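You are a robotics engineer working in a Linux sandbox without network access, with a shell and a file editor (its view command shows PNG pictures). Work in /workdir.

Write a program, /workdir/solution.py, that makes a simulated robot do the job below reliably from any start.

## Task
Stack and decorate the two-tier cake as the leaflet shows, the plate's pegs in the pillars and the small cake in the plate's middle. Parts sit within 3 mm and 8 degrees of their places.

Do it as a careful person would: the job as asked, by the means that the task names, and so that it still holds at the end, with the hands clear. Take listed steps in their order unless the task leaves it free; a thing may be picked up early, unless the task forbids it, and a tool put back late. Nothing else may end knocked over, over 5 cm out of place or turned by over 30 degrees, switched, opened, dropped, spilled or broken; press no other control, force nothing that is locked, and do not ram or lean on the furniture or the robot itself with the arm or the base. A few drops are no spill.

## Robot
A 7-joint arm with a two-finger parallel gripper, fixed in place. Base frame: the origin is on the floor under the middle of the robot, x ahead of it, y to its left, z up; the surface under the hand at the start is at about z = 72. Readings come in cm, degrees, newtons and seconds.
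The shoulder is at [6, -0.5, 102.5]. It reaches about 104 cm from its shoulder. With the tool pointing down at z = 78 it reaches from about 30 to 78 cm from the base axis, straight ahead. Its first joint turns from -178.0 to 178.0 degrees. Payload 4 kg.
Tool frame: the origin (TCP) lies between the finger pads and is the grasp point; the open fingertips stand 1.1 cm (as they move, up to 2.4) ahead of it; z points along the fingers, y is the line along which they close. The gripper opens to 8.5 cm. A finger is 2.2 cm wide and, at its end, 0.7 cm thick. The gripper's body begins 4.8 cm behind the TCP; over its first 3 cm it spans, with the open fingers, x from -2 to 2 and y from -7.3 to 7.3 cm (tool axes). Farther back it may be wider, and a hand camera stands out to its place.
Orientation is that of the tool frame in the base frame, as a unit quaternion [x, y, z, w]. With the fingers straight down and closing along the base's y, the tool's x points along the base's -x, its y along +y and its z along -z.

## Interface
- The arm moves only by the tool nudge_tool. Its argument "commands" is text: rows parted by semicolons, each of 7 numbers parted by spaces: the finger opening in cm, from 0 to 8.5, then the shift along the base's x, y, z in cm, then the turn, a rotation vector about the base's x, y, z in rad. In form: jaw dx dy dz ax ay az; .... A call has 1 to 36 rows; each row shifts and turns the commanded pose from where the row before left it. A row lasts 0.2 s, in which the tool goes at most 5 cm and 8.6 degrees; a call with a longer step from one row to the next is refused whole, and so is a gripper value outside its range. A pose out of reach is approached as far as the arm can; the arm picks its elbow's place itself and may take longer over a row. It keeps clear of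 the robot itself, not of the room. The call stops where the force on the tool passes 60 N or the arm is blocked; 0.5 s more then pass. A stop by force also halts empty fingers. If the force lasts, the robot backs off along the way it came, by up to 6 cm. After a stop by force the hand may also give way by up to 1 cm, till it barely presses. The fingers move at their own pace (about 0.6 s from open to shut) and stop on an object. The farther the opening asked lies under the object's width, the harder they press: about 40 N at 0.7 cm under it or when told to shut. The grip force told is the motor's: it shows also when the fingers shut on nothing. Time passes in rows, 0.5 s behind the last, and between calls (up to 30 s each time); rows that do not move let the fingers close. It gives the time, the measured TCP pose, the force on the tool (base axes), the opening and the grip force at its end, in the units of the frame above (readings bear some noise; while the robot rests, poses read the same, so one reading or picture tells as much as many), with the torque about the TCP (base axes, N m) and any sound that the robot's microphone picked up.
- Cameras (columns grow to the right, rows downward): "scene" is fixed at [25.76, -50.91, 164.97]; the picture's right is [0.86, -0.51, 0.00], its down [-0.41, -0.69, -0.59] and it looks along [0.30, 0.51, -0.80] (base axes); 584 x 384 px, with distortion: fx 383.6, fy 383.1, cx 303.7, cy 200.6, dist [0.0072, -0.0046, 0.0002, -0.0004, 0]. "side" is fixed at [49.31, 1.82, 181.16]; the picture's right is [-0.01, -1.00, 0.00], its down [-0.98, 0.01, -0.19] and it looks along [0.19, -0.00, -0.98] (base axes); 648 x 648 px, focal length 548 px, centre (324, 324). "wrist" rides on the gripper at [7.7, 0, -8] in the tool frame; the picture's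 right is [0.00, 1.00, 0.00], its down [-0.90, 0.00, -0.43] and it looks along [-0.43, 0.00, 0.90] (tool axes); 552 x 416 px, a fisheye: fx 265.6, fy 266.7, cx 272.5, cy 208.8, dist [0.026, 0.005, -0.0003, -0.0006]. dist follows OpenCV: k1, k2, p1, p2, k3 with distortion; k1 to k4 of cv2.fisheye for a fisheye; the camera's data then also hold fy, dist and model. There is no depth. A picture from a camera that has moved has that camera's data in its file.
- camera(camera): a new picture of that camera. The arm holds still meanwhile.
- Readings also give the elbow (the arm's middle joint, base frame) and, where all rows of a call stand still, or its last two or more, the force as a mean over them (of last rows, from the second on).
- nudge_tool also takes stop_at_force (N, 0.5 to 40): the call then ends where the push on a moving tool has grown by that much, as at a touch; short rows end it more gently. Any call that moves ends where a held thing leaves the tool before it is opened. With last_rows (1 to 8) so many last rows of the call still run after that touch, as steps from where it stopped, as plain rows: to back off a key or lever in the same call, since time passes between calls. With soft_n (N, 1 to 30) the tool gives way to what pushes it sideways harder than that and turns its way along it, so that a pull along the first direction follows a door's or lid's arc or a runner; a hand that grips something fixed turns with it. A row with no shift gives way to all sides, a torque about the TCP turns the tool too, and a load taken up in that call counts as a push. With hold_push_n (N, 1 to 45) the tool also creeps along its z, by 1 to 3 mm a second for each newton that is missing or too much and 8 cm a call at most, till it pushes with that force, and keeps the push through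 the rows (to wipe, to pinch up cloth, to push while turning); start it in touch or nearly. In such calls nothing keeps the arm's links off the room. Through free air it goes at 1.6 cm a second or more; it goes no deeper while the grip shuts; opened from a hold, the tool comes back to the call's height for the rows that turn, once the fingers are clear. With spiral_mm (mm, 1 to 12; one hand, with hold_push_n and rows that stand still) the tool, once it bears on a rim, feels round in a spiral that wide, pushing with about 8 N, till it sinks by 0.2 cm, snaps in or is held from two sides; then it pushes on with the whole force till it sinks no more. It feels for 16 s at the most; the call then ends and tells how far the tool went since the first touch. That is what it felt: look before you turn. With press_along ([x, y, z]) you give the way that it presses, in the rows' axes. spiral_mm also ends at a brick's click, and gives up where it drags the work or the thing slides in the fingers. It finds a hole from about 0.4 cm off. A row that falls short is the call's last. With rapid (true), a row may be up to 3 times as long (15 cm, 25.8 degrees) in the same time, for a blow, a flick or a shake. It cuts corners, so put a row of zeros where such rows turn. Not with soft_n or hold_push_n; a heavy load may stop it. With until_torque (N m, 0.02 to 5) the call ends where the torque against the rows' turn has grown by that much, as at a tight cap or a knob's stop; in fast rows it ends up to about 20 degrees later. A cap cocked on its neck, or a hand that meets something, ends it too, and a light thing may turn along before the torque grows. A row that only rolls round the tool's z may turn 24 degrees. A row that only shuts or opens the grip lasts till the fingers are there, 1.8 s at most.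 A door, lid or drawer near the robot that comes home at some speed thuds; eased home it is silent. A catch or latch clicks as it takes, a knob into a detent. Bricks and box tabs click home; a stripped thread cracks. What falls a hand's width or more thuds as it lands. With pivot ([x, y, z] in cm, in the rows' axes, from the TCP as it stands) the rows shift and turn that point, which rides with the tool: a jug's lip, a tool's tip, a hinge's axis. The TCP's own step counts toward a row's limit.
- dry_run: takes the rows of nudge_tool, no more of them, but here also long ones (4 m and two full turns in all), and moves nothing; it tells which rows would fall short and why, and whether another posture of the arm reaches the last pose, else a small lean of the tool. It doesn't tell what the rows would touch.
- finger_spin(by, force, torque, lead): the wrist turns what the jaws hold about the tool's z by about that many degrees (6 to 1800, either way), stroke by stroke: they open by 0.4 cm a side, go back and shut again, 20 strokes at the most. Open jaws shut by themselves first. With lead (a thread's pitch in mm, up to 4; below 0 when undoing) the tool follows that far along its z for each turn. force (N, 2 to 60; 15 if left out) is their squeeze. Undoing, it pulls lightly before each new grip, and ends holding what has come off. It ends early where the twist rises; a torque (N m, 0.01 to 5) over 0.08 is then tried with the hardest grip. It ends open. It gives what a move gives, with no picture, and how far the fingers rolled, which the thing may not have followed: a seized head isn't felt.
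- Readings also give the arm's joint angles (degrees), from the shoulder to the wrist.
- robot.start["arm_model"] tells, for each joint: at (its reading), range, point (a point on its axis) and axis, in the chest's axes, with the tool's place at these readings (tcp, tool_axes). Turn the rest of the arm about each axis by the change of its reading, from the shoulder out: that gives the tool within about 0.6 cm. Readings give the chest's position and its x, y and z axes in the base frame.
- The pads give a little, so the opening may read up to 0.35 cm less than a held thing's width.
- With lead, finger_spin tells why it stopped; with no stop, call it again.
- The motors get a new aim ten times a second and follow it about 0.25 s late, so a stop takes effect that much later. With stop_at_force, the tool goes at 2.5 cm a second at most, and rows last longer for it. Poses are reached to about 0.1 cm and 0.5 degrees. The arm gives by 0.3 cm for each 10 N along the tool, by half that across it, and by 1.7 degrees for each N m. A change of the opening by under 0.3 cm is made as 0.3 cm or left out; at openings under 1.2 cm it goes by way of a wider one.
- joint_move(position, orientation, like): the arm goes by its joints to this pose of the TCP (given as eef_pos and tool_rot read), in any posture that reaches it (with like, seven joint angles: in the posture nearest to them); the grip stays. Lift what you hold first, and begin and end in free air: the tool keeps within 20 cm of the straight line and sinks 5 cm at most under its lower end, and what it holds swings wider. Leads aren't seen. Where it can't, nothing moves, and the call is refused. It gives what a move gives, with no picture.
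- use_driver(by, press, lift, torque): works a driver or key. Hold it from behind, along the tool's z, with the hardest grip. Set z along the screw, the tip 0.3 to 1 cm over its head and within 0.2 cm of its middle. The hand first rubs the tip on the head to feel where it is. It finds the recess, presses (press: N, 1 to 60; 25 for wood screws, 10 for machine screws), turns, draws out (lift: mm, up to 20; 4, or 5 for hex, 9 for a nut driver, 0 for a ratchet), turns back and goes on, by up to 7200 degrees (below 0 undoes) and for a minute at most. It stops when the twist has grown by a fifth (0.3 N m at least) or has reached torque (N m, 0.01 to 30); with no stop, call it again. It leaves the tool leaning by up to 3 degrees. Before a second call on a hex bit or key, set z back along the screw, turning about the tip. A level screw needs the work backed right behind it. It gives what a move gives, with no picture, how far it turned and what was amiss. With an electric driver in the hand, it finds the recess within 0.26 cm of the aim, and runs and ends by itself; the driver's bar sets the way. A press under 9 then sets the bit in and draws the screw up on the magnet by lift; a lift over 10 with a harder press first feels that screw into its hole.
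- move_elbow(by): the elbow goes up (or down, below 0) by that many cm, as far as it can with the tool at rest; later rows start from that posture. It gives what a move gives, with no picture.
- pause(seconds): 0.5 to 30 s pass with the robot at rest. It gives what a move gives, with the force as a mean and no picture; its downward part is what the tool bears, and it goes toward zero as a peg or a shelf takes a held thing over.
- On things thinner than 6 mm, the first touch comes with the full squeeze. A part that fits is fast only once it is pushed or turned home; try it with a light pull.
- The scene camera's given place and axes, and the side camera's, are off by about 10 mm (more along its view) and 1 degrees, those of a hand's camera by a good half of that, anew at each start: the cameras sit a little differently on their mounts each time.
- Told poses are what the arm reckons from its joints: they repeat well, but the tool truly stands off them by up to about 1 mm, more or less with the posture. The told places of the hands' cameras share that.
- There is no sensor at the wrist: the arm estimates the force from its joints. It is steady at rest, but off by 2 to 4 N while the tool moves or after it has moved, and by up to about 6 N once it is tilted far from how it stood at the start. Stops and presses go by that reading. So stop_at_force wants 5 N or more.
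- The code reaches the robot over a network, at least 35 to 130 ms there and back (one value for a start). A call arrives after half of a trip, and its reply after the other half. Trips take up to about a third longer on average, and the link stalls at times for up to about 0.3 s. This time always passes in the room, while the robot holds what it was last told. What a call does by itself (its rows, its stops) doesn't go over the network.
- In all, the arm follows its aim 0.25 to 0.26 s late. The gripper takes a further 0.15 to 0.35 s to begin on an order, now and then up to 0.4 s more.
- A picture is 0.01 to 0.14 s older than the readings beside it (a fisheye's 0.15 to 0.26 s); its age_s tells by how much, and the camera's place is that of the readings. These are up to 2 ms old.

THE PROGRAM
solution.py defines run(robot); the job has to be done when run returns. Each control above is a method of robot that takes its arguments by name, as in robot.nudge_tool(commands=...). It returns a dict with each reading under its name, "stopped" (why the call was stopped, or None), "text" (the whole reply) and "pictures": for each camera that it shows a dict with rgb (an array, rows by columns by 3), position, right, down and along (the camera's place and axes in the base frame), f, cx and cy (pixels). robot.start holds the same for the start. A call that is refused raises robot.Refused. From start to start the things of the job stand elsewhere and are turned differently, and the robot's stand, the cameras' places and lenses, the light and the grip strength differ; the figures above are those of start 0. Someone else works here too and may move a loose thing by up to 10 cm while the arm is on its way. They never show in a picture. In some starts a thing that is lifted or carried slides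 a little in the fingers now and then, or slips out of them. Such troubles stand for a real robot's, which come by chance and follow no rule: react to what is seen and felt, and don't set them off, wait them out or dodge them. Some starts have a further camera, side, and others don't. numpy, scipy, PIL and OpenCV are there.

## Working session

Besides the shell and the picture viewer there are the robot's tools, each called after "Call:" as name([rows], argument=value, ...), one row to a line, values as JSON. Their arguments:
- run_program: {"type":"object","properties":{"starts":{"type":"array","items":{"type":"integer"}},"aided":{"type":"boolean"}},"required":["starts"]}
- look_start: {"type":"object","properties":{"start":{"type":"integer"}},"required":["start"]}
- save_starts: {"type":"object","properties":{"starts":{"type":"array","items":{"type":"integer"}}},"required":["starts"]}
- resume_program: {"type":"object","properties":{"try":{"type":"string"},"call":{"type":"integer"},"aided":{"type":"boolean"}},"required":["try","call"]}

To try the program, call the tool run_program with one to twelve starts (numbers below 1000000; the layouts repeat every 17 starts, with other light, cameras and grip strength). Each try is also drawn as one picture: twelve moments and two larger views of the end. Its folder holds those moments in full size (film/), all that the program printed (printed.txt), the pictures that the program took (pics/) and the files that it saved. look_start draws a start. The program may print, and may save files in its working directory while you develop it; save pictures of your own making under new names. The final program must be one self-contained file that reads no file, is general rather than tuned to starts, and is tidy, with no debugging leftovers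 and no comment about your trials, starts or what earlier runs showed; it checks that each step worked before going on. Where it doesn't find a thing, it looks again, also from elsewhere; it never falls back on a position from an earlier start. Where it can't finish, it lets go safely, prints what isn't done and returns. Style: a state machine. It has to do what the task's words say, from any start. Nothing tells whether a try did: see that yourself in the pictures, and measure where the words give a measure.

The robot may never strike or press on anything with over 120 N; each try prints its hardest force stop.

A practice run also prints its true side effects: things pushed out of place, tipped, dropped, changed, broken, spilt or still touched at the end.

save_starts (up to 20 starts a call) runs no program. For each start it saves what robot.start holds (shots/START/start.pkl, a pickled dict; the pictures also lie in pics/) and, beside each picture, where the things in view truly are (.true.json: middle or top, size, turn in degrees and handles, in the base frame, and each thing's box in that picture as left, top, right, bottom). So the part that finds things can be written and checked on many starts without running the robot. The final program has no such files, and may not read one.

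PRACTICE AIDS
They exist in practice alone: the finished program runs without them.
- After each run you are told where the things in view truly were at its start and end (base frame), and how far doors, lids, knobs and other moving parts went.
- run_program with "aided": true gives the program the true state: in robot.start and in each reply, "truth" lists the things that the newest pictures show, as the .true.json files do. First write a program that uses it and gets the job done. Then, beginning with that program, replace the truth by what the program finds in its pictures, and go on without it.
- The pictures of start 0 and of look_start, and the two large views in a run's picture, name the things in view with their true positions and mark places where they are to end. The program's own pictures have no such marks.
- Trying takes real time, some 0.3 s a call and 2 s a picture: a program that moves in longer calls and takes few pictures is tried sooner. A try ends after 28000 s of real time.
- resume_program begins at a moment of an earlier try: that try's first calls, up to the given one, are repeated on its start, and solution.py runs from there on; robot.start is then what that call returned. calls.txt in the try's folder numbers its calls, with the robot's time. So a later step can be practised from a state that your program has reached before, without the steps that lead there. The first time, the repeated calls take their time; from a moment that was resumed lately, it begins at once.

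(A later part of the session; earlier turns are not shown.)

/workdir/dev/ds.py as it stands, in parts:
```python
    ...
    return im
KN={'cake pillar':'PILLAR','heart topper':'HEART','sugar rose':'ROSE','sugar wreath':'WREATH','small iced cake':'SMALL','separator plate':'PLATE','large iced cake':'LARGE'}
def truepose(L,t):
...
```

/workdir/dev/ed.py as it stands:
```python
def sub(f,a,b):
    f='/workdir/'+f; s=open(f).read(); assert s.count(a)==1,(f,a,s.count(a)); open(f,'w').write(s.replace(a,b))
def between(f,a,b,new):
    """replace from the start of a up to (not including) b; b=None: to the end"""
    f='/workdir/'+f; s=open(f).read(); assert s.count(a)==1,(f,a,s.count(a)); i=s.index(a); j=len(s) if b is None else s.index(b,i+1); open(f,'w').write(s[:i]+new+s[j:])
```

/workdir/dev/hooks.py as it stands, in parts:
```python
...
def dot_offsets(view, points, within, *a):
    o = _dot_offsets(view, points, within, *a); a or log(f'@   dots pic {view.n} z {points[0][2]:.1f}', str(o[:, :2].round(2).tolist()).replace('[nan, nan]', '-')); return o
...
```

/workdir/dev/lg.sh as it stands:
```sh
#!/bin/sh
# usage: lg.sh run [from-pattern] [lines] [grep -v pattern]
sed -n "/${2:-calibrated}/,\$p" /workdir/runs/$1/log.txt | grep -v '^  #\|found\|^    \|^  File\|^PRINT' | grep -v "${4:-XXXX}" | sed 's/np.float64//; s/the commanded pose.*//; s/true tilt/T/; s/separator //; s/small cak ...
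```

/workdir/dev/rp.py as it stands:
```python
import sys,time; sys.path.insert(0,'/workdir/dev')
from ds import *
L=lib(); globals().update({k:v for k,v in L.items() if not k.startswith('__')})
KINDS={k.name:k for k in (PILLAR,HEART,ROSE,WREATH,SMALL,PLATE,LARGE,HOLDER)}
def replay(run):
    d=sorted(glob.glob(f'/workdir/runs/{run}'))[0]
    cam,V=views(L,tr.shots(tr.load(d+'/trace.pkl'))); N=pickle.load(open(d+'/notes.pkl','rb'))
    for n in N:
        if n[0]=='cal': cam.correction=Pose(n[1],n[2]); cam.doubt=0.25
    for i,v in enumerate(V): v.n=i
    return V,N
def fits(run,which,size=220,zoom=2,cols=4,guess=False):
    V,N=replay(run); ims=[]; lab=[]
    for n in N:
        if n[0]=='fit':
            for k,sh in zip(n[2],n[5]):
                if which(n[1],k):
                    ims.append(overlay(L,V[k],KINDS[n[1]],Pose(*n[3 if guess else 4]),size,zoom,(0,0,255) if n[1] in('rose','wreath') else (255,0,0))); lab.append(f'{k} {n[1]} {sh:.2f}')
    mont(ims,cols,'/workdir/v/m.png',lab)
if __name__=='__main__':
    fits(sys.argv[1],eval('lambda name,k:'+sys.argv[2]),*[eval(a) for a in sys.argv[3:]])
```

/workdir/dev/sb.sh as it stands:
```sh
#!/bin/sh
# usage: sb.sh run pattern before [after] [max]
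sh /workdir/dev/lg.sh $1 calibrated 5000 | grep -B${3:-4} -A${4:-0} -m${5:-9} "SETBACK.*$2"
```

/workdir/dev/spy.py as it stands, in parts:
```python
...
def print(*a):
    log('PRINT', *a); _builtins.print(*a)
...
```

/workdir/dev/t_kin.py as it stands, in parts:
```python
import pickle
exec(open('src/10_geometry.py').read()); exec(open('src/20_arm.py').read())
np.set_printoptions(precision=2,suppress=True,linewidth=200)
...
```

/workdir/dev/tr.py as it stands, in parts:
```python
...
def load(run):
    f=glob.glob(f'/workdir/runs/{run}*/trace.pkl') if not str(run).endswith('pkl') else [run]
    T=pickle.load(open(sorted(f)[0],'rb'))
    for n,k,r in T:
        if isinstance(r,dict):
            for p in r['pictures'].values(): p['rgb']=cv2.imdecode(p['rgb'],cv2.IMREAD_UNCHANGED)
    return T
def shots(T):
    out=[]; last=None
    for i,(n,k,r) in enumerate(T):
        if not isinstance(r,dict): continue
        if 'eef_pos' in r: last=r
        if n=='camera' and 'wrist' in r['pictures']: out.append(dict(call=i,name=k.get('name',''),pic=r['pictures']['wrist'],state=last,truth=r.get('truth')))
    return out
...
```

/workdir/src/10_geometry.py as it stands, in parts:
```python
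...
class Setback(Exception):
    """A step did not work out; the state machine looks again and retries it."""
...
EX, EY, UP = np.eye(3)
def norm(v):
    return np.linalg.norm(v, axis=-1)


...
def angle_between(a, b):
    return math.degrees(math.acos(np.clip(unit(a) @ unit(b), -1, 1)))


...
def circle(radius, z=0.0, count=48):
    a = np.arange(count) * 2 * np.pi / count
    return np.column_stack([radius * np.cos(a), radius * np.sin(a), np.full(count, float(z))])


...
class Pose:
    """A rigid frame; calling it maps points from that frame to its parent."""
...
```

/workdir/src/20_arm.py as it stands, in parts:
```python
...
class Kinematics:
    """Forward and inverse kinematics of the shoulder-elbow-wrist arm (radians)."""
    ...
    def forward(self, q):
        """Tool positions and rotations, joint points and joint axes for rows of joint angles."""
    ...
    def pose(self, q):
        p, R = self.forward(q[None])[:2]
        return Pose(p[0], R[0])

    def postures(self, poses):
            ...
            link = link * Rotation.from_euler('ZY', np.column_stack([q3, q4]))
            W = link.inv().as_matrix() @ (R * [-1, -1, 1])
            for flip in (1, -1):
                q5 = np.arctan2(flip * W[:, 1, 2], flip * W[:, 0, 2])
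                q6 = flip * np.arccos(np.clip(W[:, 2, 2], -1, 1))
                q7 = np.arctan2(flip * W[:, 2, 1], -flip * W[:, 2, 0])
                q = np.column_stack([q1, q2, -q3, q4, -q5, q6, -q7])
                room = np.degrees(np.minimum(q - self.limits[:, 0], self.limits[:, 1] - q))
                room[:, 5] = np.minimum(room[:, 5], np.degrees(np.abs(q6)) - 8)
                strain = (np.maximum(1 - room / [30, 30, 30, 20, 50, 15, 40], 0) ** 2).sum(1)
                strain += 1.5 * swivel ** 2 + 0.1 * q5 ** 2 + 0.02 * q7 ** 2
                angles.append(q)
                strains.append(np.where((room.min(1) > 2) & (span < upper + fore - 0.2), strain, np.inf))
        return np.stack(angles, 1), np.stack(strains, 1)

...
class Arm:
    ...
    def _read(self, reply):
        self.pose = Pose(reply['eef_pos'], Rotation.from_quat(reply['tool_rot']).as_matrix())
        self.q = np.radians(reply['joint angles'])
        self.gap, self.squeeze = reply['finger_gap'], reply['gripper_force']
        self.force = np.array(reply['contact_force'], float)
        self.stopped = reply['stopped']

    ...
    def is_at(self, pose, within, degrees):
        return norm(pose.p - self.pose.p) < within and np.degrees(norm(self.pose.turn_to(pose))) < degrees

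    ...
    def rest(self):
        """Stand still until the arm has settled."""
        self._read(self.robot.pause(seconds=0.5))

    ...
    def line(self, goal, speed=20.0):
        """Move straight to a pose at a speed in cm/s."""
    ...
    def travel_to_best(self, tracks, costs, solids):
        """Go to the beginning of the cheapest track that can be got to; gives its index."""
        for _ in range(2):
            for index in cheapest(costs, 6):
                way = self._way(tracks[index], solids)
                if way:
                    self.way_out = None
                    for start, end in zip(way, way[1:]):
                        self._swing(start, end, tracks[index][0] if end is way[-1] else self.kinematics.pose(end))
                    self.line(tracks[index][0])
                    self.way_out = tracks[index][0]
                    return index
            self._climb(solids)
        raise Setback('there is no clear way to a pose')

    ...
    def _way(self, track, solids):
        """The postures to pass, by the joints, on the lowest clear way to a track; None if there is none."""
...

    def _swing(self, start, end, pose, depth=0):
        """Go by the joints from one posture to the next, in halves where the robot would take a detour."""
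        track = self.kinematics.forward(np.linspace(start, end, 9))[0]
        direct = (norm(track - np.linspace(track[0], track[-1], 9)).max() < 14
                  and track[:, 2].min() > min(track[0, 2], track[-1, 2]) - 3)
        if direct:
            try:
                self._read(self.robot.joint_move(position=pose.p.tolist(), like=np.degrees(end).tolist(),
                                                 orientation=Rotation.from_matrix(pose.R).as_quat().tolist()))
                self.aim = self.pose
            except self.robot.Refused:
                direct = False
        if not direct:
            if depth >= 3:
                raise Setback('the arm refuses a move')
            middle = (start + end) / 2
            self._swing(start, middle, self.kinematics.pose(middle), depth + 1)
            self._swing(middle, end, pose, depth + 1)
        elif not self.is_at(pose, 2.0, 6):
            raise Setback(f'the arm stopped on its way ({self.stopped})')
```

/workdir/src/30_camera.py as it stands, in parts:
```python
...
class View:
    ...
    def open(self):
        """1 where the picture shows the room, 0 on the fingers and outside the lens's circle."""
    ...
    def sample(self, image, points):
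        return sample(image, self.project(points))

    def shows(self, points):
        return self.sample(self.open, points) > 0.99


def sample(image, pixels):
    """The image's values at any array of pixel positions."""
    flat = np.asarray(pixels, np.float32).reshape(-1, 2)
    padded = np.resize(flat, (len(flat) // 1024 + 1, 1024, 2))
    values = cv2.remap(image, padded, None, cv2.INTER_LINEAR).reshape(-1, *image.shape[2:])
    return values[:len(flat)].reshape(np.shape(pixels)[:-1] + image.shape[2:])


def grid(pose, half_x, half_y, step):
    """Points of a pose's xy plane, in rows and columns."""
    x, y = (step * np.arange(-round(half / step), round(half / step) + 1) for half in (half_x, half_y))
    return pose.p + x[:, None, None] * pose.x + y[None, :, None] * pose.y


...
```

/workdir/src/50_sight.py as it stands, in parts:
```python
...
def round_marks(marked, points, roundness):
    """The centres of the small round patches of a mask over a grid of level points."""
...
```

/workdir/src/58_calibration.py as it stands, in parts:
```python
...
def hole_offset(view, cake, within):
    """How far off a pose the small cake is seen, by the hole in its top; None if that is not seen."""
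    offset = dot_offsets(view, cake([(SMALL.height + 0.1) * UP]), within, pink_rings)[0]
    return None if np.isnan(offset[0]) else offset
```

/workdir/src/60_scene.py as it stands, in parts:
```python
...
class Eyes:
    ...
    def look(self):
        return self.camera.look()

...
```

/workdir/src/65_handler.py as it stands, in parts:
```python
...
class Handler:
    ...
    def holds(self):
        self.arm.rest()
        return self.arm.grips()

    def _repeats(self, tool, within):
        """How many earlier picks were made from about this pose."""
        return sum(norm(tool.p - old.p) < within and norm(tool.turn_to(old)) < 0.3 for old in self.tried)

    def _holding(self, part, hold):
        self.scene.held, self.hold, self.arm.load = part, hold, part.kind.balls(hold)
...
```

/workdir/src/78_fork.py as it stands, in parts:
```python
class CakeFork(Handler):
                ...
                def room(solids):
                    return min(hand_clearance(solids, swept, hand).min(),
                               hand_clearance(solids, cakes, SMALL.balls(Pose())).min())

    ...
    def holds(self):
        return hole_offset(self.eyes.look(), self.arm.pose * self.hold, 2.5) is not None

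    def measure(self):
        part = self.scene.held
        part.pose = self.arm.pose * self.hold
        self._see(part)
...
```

View /workdir/v/m.png

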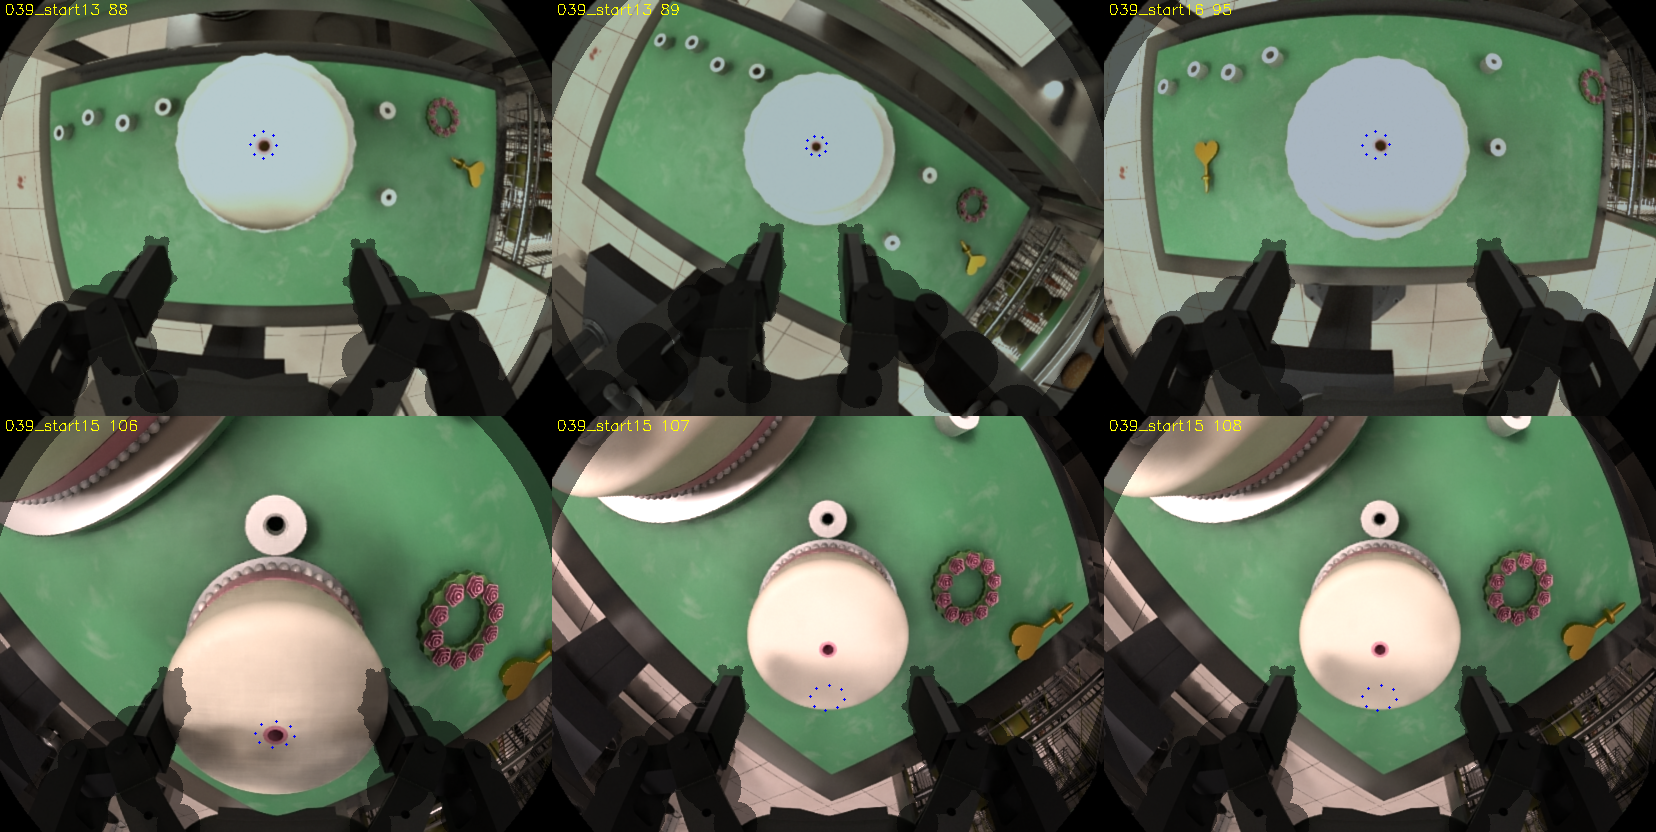

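```bash
cd /workdir && sed -n 905,975p runs/039_start15/log.txt | cut -c1-190 | grep -v "fit \|found"; cat dev/tr.py | head -30
```

```text
  #765 nudge t=1105.2 p=[52.82, -19.4, 76.61] gap=8.57/0.6 F=[-6.0, -7.3, 1.7] 
  #766 nudge t=1106.4 p=[53.16, -19.02, 76.71] gap=8.57/1.4 F=[-5.3, -8.9, 4.7] 
  #768 camera 103
@   see ahead 2.45 gap 8.57/1.3 [-2.6 -7.1  4.6] at [ 55.07 -16.99  75.65] tilt 0 err [ 0.17 -0.19 -0.05] true tilt 1 yaw -3.0
@   stroke 0.71
  #769 nudge t=1109.6 p=[53.56, -18.47, 76.6] gap=8.4/7.6 F=[0.2, 0.1, 2.5] stopped in row 1: the held thing left the tool; the commanded pose is now the measured one
  #770 nudge t=1110.4 p=[53.56, -18.47, 76.67] gap=8.01/5.9 F=[0.3, -0.1, 3.4] 
  #771 nudge t=1111.6 p=[53.56, -18.47, 76.72] gap=7.75/8.5 F=[0.7, -0.2, 4.8] 
  #772 nudge t=1113.0 p=[54.04, -17.97, 76.55] gap=8.57/0.5 F=[0.5, 0.1, 1.0] 
  #774 camera 104
@   see ahead 1.04 gap 8.57/0.5 [ 0.5 -0.2  0.5] at [ 54.75 -17.17  75.65] tilt 0 err [ 0.05 -0.07  0.05] true tilt 0 yaw -3.0
@   stroke 0.64
  #775 nudge t=1116.3 p=[54.07, -17.96, 76.57] gap=8.4/0.4 F=[1.8, -0.6, 2.1] 
  #776 nudge t=1118.7 p=[54.06, -17.96, 76.53] gap=8.07/5.8 F=[1.6, -0.1, 1.4] 
  #777 nudge t=1120.1 p=[54.05, -17.96, 76.6] gap=7.8/8.5 F=[1.0, 0.3, 3.5] 
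  #778 nudge t=1121.5 p=[54.46, -17.46, 76.64] gap=8.52/0.5 F=[0.0, -0.2, 2.4] 
  #780 camera 105
@   see ahead 0.45 gap 8.57/0.0 [0.  0.  2.4] at [ 54.81 -17.12  75.65] tilt 0 err [ 0.11 -0.02  0.05] true tilt 0 yaw -2.0
  #781 nudge t=1123.8 p=[54.23, -17.9, 76.59] gap=8.57/0.1 F=[0.9, 0.5, 2.1] 
  #783 camera 106
@   see ahead 0.48 gap 8.57/0.4 [ 0.9 -0.3  2.2] at [ 54.57 -17.5   75.65] tilt 0 err [ 0.07 -0.    0.05] true tilt 0 yaw -2.0
@   hold small cake [0.51 0.01 0.95] z [ 0.01 -0.01 -1.  ] x [0.64 0.77 0.  ] at [ 54.57 -17.5   75.65] tilt 0 err [ 0.07 -0.    0.05] true tilt 0 yaw -2.0 my yaw -0.0
  #784 nudge t=1126.8 p=[54.28, -17.92, 76.74] gap=7.63/11.6 F=[2.2, -0.1, 5.1] 
  #785 nudge t=1127.6 p=[54.22, -17.91, 76.62] gap=8.04/7.0 F=[0.8, 0.1, 5.2] 
  #786 nudge t=1129.8 p=[54.23, -17.93, 79.68] gap=7.96/0.0 F=[0.9, -0.2, 1.8] stopped in row 7: the held thing left the tool; the commanded pose is now the measured one
  #787 nudge t=1131.0 p=[54.16, -17.88, 82.65] gap=7.96/0.0 F=[0.1, -0.3, 1.2] 
@ == measure small cake [ 54.57 -17.5   75.65] call 788 pic 107
  #789 camera 107
@ SETBACK the small cake is not seen between the fingers
PRINT Setback: the small cake is not seen between the fingers.
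@ == recover small cake [ 54.49 -17.49  81.71] call 790 pic 108
  #790 nudge t=1133.1 p=[54.18, -17.89, 82.64] gap=7.96/0.1 F=[-0.1, -0.1, 1.3] 
  #792 camera 108
@ == survey small cake [ 54.49 -17.49  81.71] call 793 pic 109
  #793 nudge t=1138.3 p=[54.2, -17.85, 98.71] gap=7.96/0.0 F=[-0.4, 0.4, 2.2] 
  #794 joint t=1143.5 p=[62.12, 31.07, 93.62] gap=7.96/0.1 F=[0.3, -0.3, 0.8] 
  #795 nudge t=1144.3 p=[62.15, 31.01, 93.54] gap=7.96/0.1 F=[0.6, 0.2, 0.0] 
  #797 camera 109
  #798 joint t=1147.7 p=[47.17, 31.02, 93.62] gap=7.96/0.0 F=[1.4, -0.4, 0.3] 
  #799 nudge t=1148.5 p=[47.06, 31.1, 93.46] gap=7.96/0.1 F=[1.1, -0.8, 1.1] 
  #801 camera 110
  #802 joint t=1152.6 p=[47.13, 6.02, 93.55] gap=7.96/0.1 F=[1.3, 0.6, 1.4] 
  #803 nudge t=1153.4 p=[47.15, 6.07, 93.54] gap=7.96/0.0 F=[1.3, 0.7, 1.3] 
  #805 camera 111
  #806 joint t=1156.8 p=[62.1, 6.05, 93.52] gap=7.96/0.1 F=[0.9, -0.1, 1.5] 
  #807 nudge t=1157.6 p=[62.08, 6.08, 93.56] gap=7.96/0.0 F=[0.7, 0.1, 1.6] 
  #809 camera 112
  #810 joint t=1161.3 p=[62.14, -18.94, 93.59] gap=7.96/0.0 F=[1.7, 0.3, 1.9] 
  #811 nudge t=1162.1 p=[62.05, -18.99, 93.56] gap=7.96/0.0 F=[1.3, -0.1, 2.3] 
  #813 camera 113
  #814 joint t=1165.4 p=[47.06, -18.93, 93.66] gap=7.96/0.1 F=[1.6, -0.7, 0.8] 
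  #815 nudge t=1166.2 p=[47.1, -18.92, 93.47] gap=7.96/0.1 F=[1.0, -0.8, 1.5] 
  #817 camera 114
@ == choose at 817
@ == take small cake [ 54.59 -17.52  75.49] call 818 pic 115
  #818 joint t=1171.0 p=[51.56, -17.5, 86.31] gap=7.96/0.0 F=[0.5, -1.0, 2.3] 
  #819 nudge t=1171.8 p=[51.57, -17.48, 86.19] gap=7.96/0.1 F=[0.9, -1.3, 1.8] 
  #821 camera 115
  #822 joint t=1177.5 p=[54.61, -18.4, 86.58] gap=7.96/0.0 F=[-0.2, 0.7, 1.1] 
  #823 nudge t=1178.4 p=[54.62, -18.36, 86.78] gap=7.96/0.2 F=[0.2, 0.7, 1.4] 
  #825 camera 116
  #826 nudge t=1181.0 p=[54.63, -18.35, 86.75] gap=8.52/0.1 F=[0.2, 0.8, 1.4] 
  #827 joint t=1188.2 p=[51.34, -21.28, 83.55] gap=8.52/0.1 F=[1.5, -0.2, 1.6] 
  #828 nudge t=1189.0 p=[51.35, -21.24, 83.58] gap=8.52/0.0 F=[1.1, -0.2, 1.2] 
  #830 camera 117
import pickle,cv2,numpy as np,glob,sys
def load(run):
    f=glob.glob(f'/workdir/runs/{run}*/trace.pkl') if not str(run).endswith('pkl') else [run]
    T=pickle.load(open(sorted(f)[0],'rb'))
    for n,k,r in T:
        if isinstance(r,dict):
            for p in r['pictures'].values(): p['rgb']=cv2.imdecode(p['rgb'],cv2.IMREAD_UNCHANGED)
    return T
def shots(T):
    out=[]; last=None
    for i,(n,k,r) in enumerate(T):
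        if not isinstance(r,dict): continue
        if 'eef_pos' in r: last=r
        if n=='camera' and 'wrist' in r['pictures']: out.append(dict(call=i,name=k.get('name',''),pic=r['pictures']['wrist'],state=last,truth=r.get('truth')))
    return out
if __name__=='__main__':
    from mont import mont
    S=shots(load(sys.argv[1])); idx=[i for i in eval(sys.argv[2]) if i<len(S)]; cols=int(sys.argv[3]); sc=float(sys.argv[4]) if len(sys.argv)>4 else 1
    mont([cv2.resize(S[i]['pic']['rgb'],None,fx=sc,fy=sc,interpolation=cv2.INTER_CUBIC if sc>1 else cv2.INTER_AREA) for i in idx],cols,'/workdir/v/m.png',[f"{i} {S[i]['name']}" for i in idx])
```

```bash
cd /workdir && for r in runs/03[69]_start*; do echo -n "$r: "; awk '/== measure small/{f=1} /== release small/{f=0} /== recover/{f=0} f' $r/log.txt | grep -o "gap=[0-9.]*/[0-9.]*" | sed 's/gap=//' | tr '\n' ' '; awk '/== measure small/{f=1} /== release small/{f=0} /== recover/{f=0} f' $r/log.txt | grep -o "see ahead [-0-9.]*" | tr '\n' ' '; echo; done
```

```text
runs/036_start0: 
runs/036_start10: 7.99/5.4 7.99/5.2 7.99/5.8 7.99/5.3 7.99/5.3 7.99/5.5 7.99/5.6 7.99/5.5 7.99/5.0 7.99/5.3 7.99/5.3 7.99/5.3 7.99/5.4 7.99/6.0 8.04/6.8 see ahead 0.11 see ahead 0.15 
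runs/036_start11: 8.08/4.0 8.08/3.8 8.08/3.9 8.08/4.3 8.08/3.7 8.08/3.7 8.08/3.7 8.08/3.9 8.08/3.5 8.08/3.9 8.08/4.1 8.08/4.1 8.08/3.7 8.08/3.5 8.12/4.6 see ahead 0.73 see ahead 0.73 
runs/036_start7: 7.99/2.3 7.99/2.7 7.99/2.6 7.99/2.3 7.99/2.2 7.99/2.2 7.99/3.3 7.99/2.5 7.99/3.1 7.99/2.8 7.99/3.0 7.99/2.9 7.99/1.7 7.99/2.5 8.03/5.0 see ahead 0.72 see ahead 0.75 
runs/036_start8: 8.09/4.3 8.09/4.1 8.09/4.2 8.09/4.7 8.09/4.1 8.09/3.7 8.09/3.6 8.09/4.0 8.09/4.5 8.09/4.5 8.09/3.6 8.09/4.1 8.09/4.2 8.09/4.3 8.12/5.0 see ahead 0.45 see ahead 0.47 
runs/036_start9: 8.01/3.7 8.01/3.0 8.01/3.4 8.01/3.2 8.01/3.4 8.01/3.6 8.01/3.4 8.01/3.0 8.01/3.3 8.01/3.0 8.01/2.8 8.01/4.2 8.01/3.7 8.01/2.9 8.01/2.7 see ahead 0.38 see ahead 0.37 
runs/039_start0: 7.92/3.5 7.92/4.1 7.92/3.9 7.92/3.3 7.92/3.3 7.92/3.7 7.92/4.4 7.92/4.0 7.92/3.4 7.92/4.0 7.92/4.2 7.92/3.8 7.92/3.6 7.92/4.1 7.97/4.9 see ahead 0.84 see ahead 0.82 
runs/039_start12: 
runs/039_start13: 8.05/2.9 8.05/2.8 8.05/3.6 8.05/3.1 8.05/3.1 8.05/3.3 8.05/2.5 8.05/3.0 8.05/2.8 8.05/2.8 8.05/2.7 8.05/3.0 8.05/3.1 8.05/3.6 8.07/3.8 see ahead 0.55 see ahead 0.52 
runs/039_start15: 7.96/3.1 7.96/3.6 7.96/3.6 7.96/4.0 7.96/3.3 7.96/3.4 7.96/3.6 7.96/2.8 7.96/3.3 7.96/3.4 7.96/3.7 7.96/3.0 7.96/3.1 7.96/3.1 8.01/4.5 see ahead 0.66 see ahead 0.65 
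runs/039_start16: 7.83/5.6 7.83/4.9 7.83/4.3 7.83/4.2 7.83/4.5 7.83/4.4 7.83/4.0 7.83/4.2 7.83/5.1 7.83/4.4 7.83/4.5 7.83/4.3 7.83/4.5 7.83/4.2 8.13/17.2 see ahead 0.38 see ahead 0.94 
runs/039_start9: 
```

```bash
cd /workdir && awk '/== measure small/{f=1} /== survey/{f=0} f' runs/039_start16/log.txt | cut -c1-200 | tail -42; ls runs/039_start16
```

```text
  #557 nudge t=834.2 p=[49.99, -19.44, 93.52] gap=7.83/4.2 F=[-0.5, -0.4, -3.1] 
  #558 nudge t=835.2 p=[50.18, -17.3, 93.52] gap=7.83/5.1 F=[-0.2, -1.4, -3.6] 
  #559 nudge t=836.4 p=[50.37, -15.28, 93.52] gap=7.83/4.4 F=[-1.7, -1.5, -3.3] 
  #560 nudge t=837.3 p=[50.56, -13.2, 93.55] gap=7.83/4.5 F=[-0.1, -1.5, -2.3] 
  #561 nudge t=838.3 p=[50.7, -11.07, 93.5] gap=7.83/4.3 F=[-0.8, -1.5, -3.2] 
  #562 nudge t=839.1 p=[50.7, -11.1, 93.53] gap=7.83/4.5 F=[-1.0, -1.8, -2.5] 
  #563 nudge t=839.9 p=[50.69, -11.1, 93.52] gap=7.83/4.2 F=[-1.0, -1.9, -2.5] 
@   glide 5 0.15 [ 50.69 -11.1   93.52] z [ 0. -0. -1.] x [ 0.26  0.97 -0.  ] q [-16.  26.  -2.  94.   2.  60.  88.]
  #565 camera 84
@   see ahead 0.94 gap 7.83/4.0 [-1.  -1.8 -2.5] at [ 50.94 -10.14  92.78] tilt 1 err [0.14 0.76 0.78] true tilt 1 yaw -58.0
@   hold small cake [ 0.99 -0.02  0.74] z [ 0.02 -0.01 -1.  ] x [0.33 0.94 0.  ] at [ 50.94 -10.14  92.78] tilt 1 err [0.14 0.76 0.78] true tilt 1 yaw -58.0 my yaw 4.3
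  #566 nudge t=844.7 p=[50.41, -11.68, 90.57] gap=8.13/17.2 F=[0.3, 0.7, -1.1] 
@ == release small cake [ 50.81 -10.68  89.88] call 567 pic 85
  #567 nudge t=846.5 p=[50.43, -11.68, 90.44] gap=8.53/0.2 F=[-0.9, -0.7, -1.7] 
  #569 camera 85
@   see ahead 0.35 gap 8.53/0.2 [-1.  -0.7 -1.5] at [ 50.52 -11.34  89.88] tilt 0 err [-0.08  0.06  0.08] true tilt 0 yaw -59.0
  #570 nudge t=849.3 p=[50.79, -10.5, 90.49] gap=8.53/0.6 F=[-1.0, -1.5, -1.0] 
@   stroke 3.0
  #571 nudge t=851.0 p=[50.81, -10.5, 90.54] gap=8.15/3.9 F=[0.0, -1.2, 0.8] 
  #572 nudge t=852.2 p=[50.81, -10.51, 90.56] gap=7.99/5.7 F=[-0.5, -1.1, 2.2] 
  #573 nudge t=853.2 p=[50.81, -10.51, 90.6] gap=7.64/12.4 F=[-1.1, -1.1, 4.5] 
  #574 nudge t=854.5 p=[49.97, -13.43, 90.4] gap=8.56/0.2 F=[0.1, -0.1, 0.4] 
  #576 camera 86
@   see ahead 0.75 gap 8.56/0.5 [ 0.3 -0.1  0.2] at [ 50.14 -12.73  89.88] tilt 0 err [-0.06  0.07  0.08] true tilt 0 yaw -60.0
  #577 nudge t=858.0 p=[50.72, -10.88, 90.38] gap=8.56/0.4 F=[-1.6, -2.1, -0.7] 
@   stroke 3.0
  #578 nudge t=860.1 p=[50.75, -10.85, 90.47] gap=8.37/12.1 F=[-1.2, -1.8, 0.7] 
  #579 nudge t=861.6 p=[50.65, -10.89, 90.41] gap=8.05/5.7 F=[-0.4, 0.5, 0.2] stopped in row 1: the held thing left the tool; the commanded pose is now the measured one
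  #580 nudge t=863.0 p=[50.68, -10.87, 90.51] gap=7.32/24.0 F=[-0.6, -0.6, 1.5] 
  #581 nudge t=864.5 p=[49.95, -13.75, 90.5] gap=8.53/0.1 F=[-1.8, 0.4, -0.1] 
  #583 camera 87
@   see ahead 3.37 gap 8.53/0.0 [-1.8  0.4 -0.1] at [ 50.85 -10.52  89.88] tilt 0 err [-0.05  0.08  0.08] true tilt 0 yaw -60.0
  #584 nudge t=867.1 p=[49.39, -15.67, 90.49] gap=8.53/0.1 F=[1.6, 0.2, 0.4] 
  #585 nudge t=868.3 p=[49.4, -15.67, 94.49] gap=8.53/0.1 F=[0.1, 0.5, -1.7] 
@ == check small cake [ 50.85 -10.52  89.88] call 586 pic 88
  #586 joint t=870.4 p=[49.41, -15.71, 100.89] gap=8.53/0.0 F=[-0.8, -1.0, -1.8] 
  #587 joint t=872.0 p=[48.06, -15.33, 100.88] gap=8.53/0.1 F=[-1.1, -0.7, -0.1] 
  #588 joint t=873.1 p=[48.03, -15.3, 96.88] gap=8.53/0.1 F=[-1.1, -0.3, 0.2] 
  #589 nudge t=873.9 p=[48.07, -15.32, 96.84] gap=8.53/0.1 F=[-1.9, 0.8, -0.4] 
  #591 camera 88
@   fit separator plate pics [88] shares [1.] moved [ 0.01  0.37 -0.02] turn 0.0 at [ 50.82 -10.31  86.46] tilt 0 err [-0.08  0.09  0.06] true tilt 0 yaw 89.0
@   top tier miss [-0.02  0.24] at [ 50.84 -10.55  89.88] tilt 0 err [-0.06  0.05  0.08] true tilt 0 yaw -60.0 []
calls.txt
film
film.png
log.txt
notes.pkl
pics
printed.txt
solution.py
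trace.pkl
```

```bash
cd /workdir && grep -h "REFUSED" runs/03[6-9]*/log.txt | sed 's/#[0-9]*//' | cut -c1-220 | sort | uniq -c | sort -rn | head; sh dev/sb.sh 039_start13 "refuses a move" 3 1 3 >/dev/null; grep -n "refuses a move" -B14 runs/039_start13/log.txt | cut -c1-170 | grep -v PRINT| head -40
```

```text
     32    joint_move REFUSED it found no way there; nothing moved
717-@ == recover small cake [54.36 -9.85 89.89] call 604 pic 90
718-  #604 nudge t=925.2 p=[49.44, -12.6, 100.89] gap=3.0/0.1 F=[0.2, -0.7, -1.6] 
719-@ == survey small cake [54.36 -9.85 89.89] call 605 pic 90
720-  #605 joint t=931.2 p=[46.36, 11.32, 93.59] gap=3.0/0.1 F=[1.4, -1.0, -1.0] 
721-  #606 nudge t=932.1 p=[46.32, 11.43, 93.6] gap=3.0/0.0 F=[1.0, -0.3, -0.7] 
722-  #608 camera 90
723-  #609 joint_move REFUSED it found no way there; nothing moved
724-  #610 joint t=936.8 p=[38.93, 10.42, 92.71] gap=3.0/0.1 F=[0.5, -0.1, -0.8] 
725-  #611 joint_move REFUSED it found no way there; nothing moved
726-  #612 joint t=939.0 p=[35.33, 10.53, 93.31] gap=3.0/0.0 F=[0.6, -0.7, -0.1] 
727-  #613 joint_move REFUSED it found no way there; nothing moved
728-  #614 joint t=940.6 p=[33.38, 10.83, 93.53] gap=3.0/0.1 F=[0.5, 0.4, 0.4] 
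729-  #615 joint_move REFUSED it found no way there; nothing moved
730:@ SETBACK the arm refuses a move
--
799-@ == recover small cake [54.31 -9.86 89.89] call 677 pic 105
800-  #677 nudge t=1019.7 p=[48.77, -9.85, 100.92] gap=3.0/0.1 F=[-0.3, -1.0, -1.1] 
801-@ == survey small cake [54.31 -9.86 89.89] call 678 pic 105
802-  #678 joint t=1023.6 p=[46.34, 11.34, 93.52] gap=3.0/0.1 F=[-0.3, -0.5, -0.5] 
803-  #679 nudge t=1024.5 p=[46.41, 11.36, 93.66] gap=3.0/0.0 F=[0.2, -0.1, -1.4] 
804-  #681 camera 105
805-  #682 joint_move REFUSED it found no way there; nothing moved
806-  #683 joint t=1029.2 p=[38.86, 10.32, 92.52] gap=3.0/0.1 F=[1.2, -0.7, -1.8] 
807-  #684 joint_move REFUSED it found no way there; nothing moved
808-  #685 joint t=1031.4 p=[35.28, 10.45, 93.28] gap=3.0/0.1 F=[-0.3, 0.2, -1.0] 
809-  #686 joint_move REFUSED it found no way there; nothing moved
810-  #687 joint t=1033.1 p=[33.34, 10.75, 93.5] gap=3.0/0.1 F=[0.3, 0.8, -1.7] 
811-  #688 joint_move REFUSED it found no way there; nothing moved
812:@ SETBACK the arm refuses a move
```

```bash
cd /workdir && cat > /tmp/e.py <<'EOF'
import sys; sys.path.insert(0,'/workdir/dev')
from rp import *
ok=[]
for d in sorted(glob.glob('/workdir/runs/03[3-9]_*')):
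    try: T=pickle.load(open(d+'/trace.pkl','rb'))
    except Exception: continue
    K=Kinematics(T[0][2]); last=None
    for i,(n,k,r) in enumerate(T):
        if n=='joint_move':
            if isinstance(r,str):
                if last!=tuple(k['position']): print(d[-11:],i,np.round(k['position'],1),Rotation.from_quat(k['orientation']).as_matrix()[:,2].round(2),np.round(k['like']))
                last=tuple(k['position'])
            else: ok.append(r['joint angles'])
ok=np.array(ok); print(np.degrees(K.limits).T, ok.min(0), ok.max(0), np.sort(ok[:,3])[-20:])
EOF
python3 /tmp/e.py
```

```text
/034_start1 802 [ 51.5  -0.9 108.9] [ 0.01 -0.99  0.13] [  47.   54.   24.   87.   60.  103. -135.]
/034_start2 210 [ 49.  -45.2 105.1] [ 0.56 -0.58 -0.59] [-46.  17.   1. 110.  43.  -2.  39.]
/034_start2 222 [ 46.1  -5.5 106.8] [ 0.62  0.76 -0.18] [-54.  28.   0. 121. 108. -88. -29.]
/034_start2 281 [50.8 31.7 86.4] [ 0.67  0.1  -0.74] [ 69.  36.  26. 120. -64. -13. -84.]
/034_start2 469 [ 64.8 -26.9 111.2] [ 0.82 -0.32 -0.48] [-25.  15.   3. 107.  62.  -7.  -7.]
/034_start3 173 [ 64.7 -11.1  89.4] [ 0.31 -0.36 -0.88] [ -7.  37. -11.  93.  46.  41. -25.]
/034_start3 965 [ 52.7  -3.  109.1] [-0.03 -0.99  0.13] [  44.   54.   24.   84.   60.  104. -133.]
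/034_start3 991 [ 52.8  -3.4 108.7] [-0.04 -0.99  0.13] [  43.   55.   24.   84.   60.  103. -133.]
/034_start5 138 [ 59.5 -11.9  91.9] [ 0.76  0.62 -0.21] [-46.  53.   0. 109.  90. -77. -19.]
/034_start5 259 [79.8 27.9 98.7] [ 0.72  0.35 -0.6 ] [ 16.  41.  -3.  81. -46.   6.  62.]
/034_start5 321 [53.4  0.5 95.8] [ 0.69 -0.7  -0.2 ] [ 40.  43.  -0. 127. -88. -78.  10.]
/034_start6 297 [62.8  8.8 99.5] [ 0.77 -0.04 -0.63] [ 34.  19.  21. 120. -51. -10. -76.]
/034_start6 945 [ 63.   21.5 104.4] [ 0.8   0.17 -0.57] [ 23.  17.  -4. 114. -66. -14.   5.]
/034_start6 951 [ 31.   -6.8 108.7] [ 0.01 -1.    0.1 ] [  39.   38.   -7.  126. -131. -110.   10.]
/035_start9 260 [ 51.7  -8.3 113.9] [ 0.69  0.69 -0.2 ] [-51.  22.   0. 112. 102. -87. -46.]
036_start11 312 [ 77.5 -39.8  93.3] [ 0.64 -0.43 -0.63] [-27.  49.   1.  75.  40.   7. -50.]
036_start11 1150 [ 50.8  -3.9 104.6] [-0.04 -0.99  0.12] [  42.   57.   21.   89.   58.  102. -140.]
/036_start7 208 [ 70.9 -49.2 106.4] [ 0.63 -0.57 -0.53] [-35.  39.  -0.  74.  35.  11.  26.]
/036_start7 978 [ 60.    5.8 109.3] [-0.02 -0.99  0.12] [  50.   69.   43.   55.   48.  105. -110.]
/036_start9 262 [ 51.7  -8.3 113.9] [ 0.69  0.69 -0.2 ] [-51.  22.   0. 112. 102. -86. -47.]
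/036_start9 263 [ 72.3 -13.7 114.1] [ 0.92  0.24 -0.3 ] [-31.  24.  -3.  99.  80. -41. -29.]
/036_start9 521 [ 23.2  14.2 101.6] [ 0.84 -0.14 -0.53] [  85.    7.  -32.  142. -134.  -82.  114.]
/036_start9 526 [24.9 16.9 99.8] [ 0.84 -0.14 -0.52] [  84.   13.  -28.  141. -127.  -80.  108.]
/036_start9 1096 [ 57.7   1.8 109.1] [ 0.   -0.99  0.1 ] [  43.   60.   23.   69.   61.  107. -124.]
/039_start0 732 [ 60.9  -2.6 113.7] [ 0.99 -0.08  0.1 ] [ 24.  25.  32. 144.  -1. -81. -13.]
039_start12 203 [ 62.8  -0.6 101.2] [ 0.66 -0.75  0.  ] [ 32.  48.  -0. 110. -81. -87.  21.]
039_start13 143 [ 63.5  14.9 106.3] [ 0.88  0.02 -0.47] [ 23.  15.  -3. 119. -58. -26.   4.]
039_start13 609 [31.4 11.2 93.6] [ 0.2  -0.05 -0.98] [127.  14. 110. 134. -10.  41. -26.]
039_start13 682 [31.4 11.1 93.6] [ 0.2  -0.05 -0.98] [128.  14. 110. 134. -10.  41. -26.]
039_start16 765 [ 51.   -6.5 108.6] [-0.02 -0.99  0.1 ] [  43.   51.   25.   93.   61.   98. -137.]
/039_start9 256 [ 51.7  -8.3 113.8] [ 0.69  0.69 -0.2 ] [-51.  22.   0. 112. 102. -87. -46.]
/039_start9 513 [ 23.2  14.2 101.6] [ 0.84 -0.13 -0.53] [  82.    7.  -36.  142. -134.  -82.  113.]
/039_start9 518 [25.  16.9 99.7] [ 0.84 -0.13 -0.52] [  81.   14.  -32.  141. -127.  -80.  108.]
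[[-175. -126. -175.    2. -175. -117. -175.]
 [ 175.  126.  175.  145.  175.  117.  175.]] [ -94.1  -17.   -96.1    2.  -131.2 -114.3 -168.5] [119.8  80.4 125.1 143.8 127.2 116.6 170.7] [138.2 138.6 139.2 139.2 139.4 139.5 139.7 139.8 139.9 140.3 140.5 140.6 140.7 141.  141.3 142.1 142.7 143.1 143.6 143.8]
```

```bash
cd /workdir && python3 - <<'EOF'
import sys; sys.path.insert(0,'dev')
from ed import *
A='src/20_arm.py'; F='src/78_fork.py'
sub(A,'''                way = self._way(tracks[index], solids)
                if way:
                    self.way_out = None
                    for start, end in zip(way, way[1:]):
                        self._swing(start, end, tracks[index][0] if end is way[-1] else self.kinematics.pose(end))
                    self.line(tracks[index][0])
                    self.way_out = tracks[index][0]
                    return index
''','''                goal, way = tracks[index][0], self._way(tracks[index], solids)
                if way:
                    self.way_out = None
                    poses = [self.kinematics.pose(q) for q in way[1:-1]] + [goal]
                    if all(self._swing(*step) for step in zip(way, way[1:], poses)):
                        self.line(goal)
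                        self.way_out = goal
                        return index
''')
between(A,'''    def _swing(''',None,'''    def _swing(self, start, end, pose, depth=0):
        """Go by the joints to the next posture, in halves where the robot would take a detour; False if it refuses."""
        track = self.kinematics.forward(np.linspace(start, end, 9))[0]
        direct = (norm(track - np.linspace(track[0], track[-1], 9)).max() < 14
                  and track[:, 2].min() > min(track[0, 2], track[-1, 2]) - 3)
        if direct and self._joint_move(pose, end):
            return True
        middle = (start + end) / 2
        return (depth < 3 and self._swing(start, middle, self.kinematics.pose(middle), depth + 1)
                and self._swing(middle, end, pose, depth + 1))

    def _joint_move(self, pose, like):
        try:
            self._read(self.robot.joint_move(position=pose.p.tolist(), like=np.degrees(like).tolist(),
                                             orientation=Rotation.from_matrix(pose.R).as_quat().tolist()))
        except self.robot.Refused:
            return False
        self.aim = self.pose
        if not self.is_at(pose, 2.0, 6):
            raise Setback(f'the arm stopped on its way ({self.stopped})')
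        return True
''')
sub(A,'''                room[:, 5] = np.minimum(room[:, 5], np.degrees(np.abs(q6)) - 8)
''','''                room[:, 2] = 100 - np.degrees(np.abs(q3))       # beyond that the elbow is behind the shoulder
                room[:, 5] = np.minimum(room[:, 5], np.degrees(np.abs(q6)) - 8)
''')
sub(F,'''        return hole_offset(self.eyes.look(), self.arm.pose * self.hold, 2.5) is not None

    def measure(self):
        part = self.scene.held
''','''        self.arm.rest()
        return self.arm.squeeze > 1 or hole_offset(self.eyes.look(), self.arm.pose * self.hold, 0.8) is not None

    def measure(self):
        if not self.holds():
            raise Setback('the small cake has slipped out')
        part = self.scene.held
''')
EOF
cat > /tmp/e.py <<'EOF'
import sys; sys.path.insert(0,'/workdir/dev')
from rp import *
def union(view, middle, half):
    points = grid(Pose(middle), half, half, 0.04)
    red, green, _ = cv2.split(view.sample(view.rgb, points))
    ground = cv2.morphologyEx(cv2.blur(green, (5, 5)), cv2.MORPH_CLOSE, np.ones((55, 55), np.uint8))
    return round_marks((red - green > 0.12 * (red + green + 30)) | (green < 0.8 * ground), points, 1.6)
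res=[]
for d in sorted(glob.glob('/workdir/runs/03[69]_*')):
    run=d.split('/')[-1]; V,N=replay(run); S=tr.shots(pickle.load(open(d+'/trace.pkl','rb')))
    for v,s in zip(V,S):
        T={t['name']:t for t in s['truth'] or []}
        if 'small iced cake' not in T: continue
        t=T['small iced cake']; c=np.array(t['centre'])+2.8*UP
        if norm(v.pose.p-c)>24 or angle_between(v.pose.p-c,UP)>45 or not v.shows(c+circle(1,count=8)).all() or t['tilt']>5: continue
        if 'heart topper' in T and T['heart topper']['centre'][2]>90: continue
        if 'sugar wreath' in T and T['sugar wreath']['centre'][2]>94: continue
        o=[dot_offsets(v,c[None],1.0,m)[0] for m in (pink_rings,union,dark_dots)]
        res.append((run,v.n,angle_between(v.pose.p-c,UP),o))
for k,name in enumerate(('pink','union','dark')):
    e=np.array([r[3][k] for r in res]); print(name,len(e),'missing',np.isnan(e[:,0]).sum(),'rms',np.sqrt(np.nanmean(e**2,0)).round(3),'vs pink',np.nanpercentile(norm(e-np.array([r[3][0] for r in res])),[50,90,100]).round(3))
print([(r[0],r[1],round(r[2]),~np.isnan(np.array(r[3])[:,0])) for r in res if np.isnan(r[3][1][0]) or np.isnan(r[3][0][0])])
EOF
python3 /tmp/e.py
```

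```text
pink 267 missing 5 rms [0.06 0.08 0.  ] vs pink [0. 0. 0.]
union 267 missing 7 rms [0.07 0.1  0.  ] vs pink [0.   0.02 0.86]
dark 267 missing 4 rms [0.07 0.08 0.  ] vs pink [0.01 0.02 0.11]
[('036_start10', 125, 35, array([ True, False,  True])), ('036_start7', 117, 38, array([ True, False,  True])), ('036_start8', 78, 39, array([ True, False,  True])), ('036_start8', 107, 36, array([ True, False, False])), ('036_start9', 129, 2, array([False,  True,  True])), ('036_start9', 142, 34, array([ True, False, False])), ('039_start0', 98, 29, array([ True, False,  True])), ('039_start13', 89, 3, array([False,  True,  True])), ('039_start13', 97, 3, array([False,  True,  True])), ('039_start13', 104, 3, array([False,  True,  True])), ('039_start15', 143, 37, array([ True, False, False])), ('039_start16', 95, 3, array([False,  True,  True]))]
```

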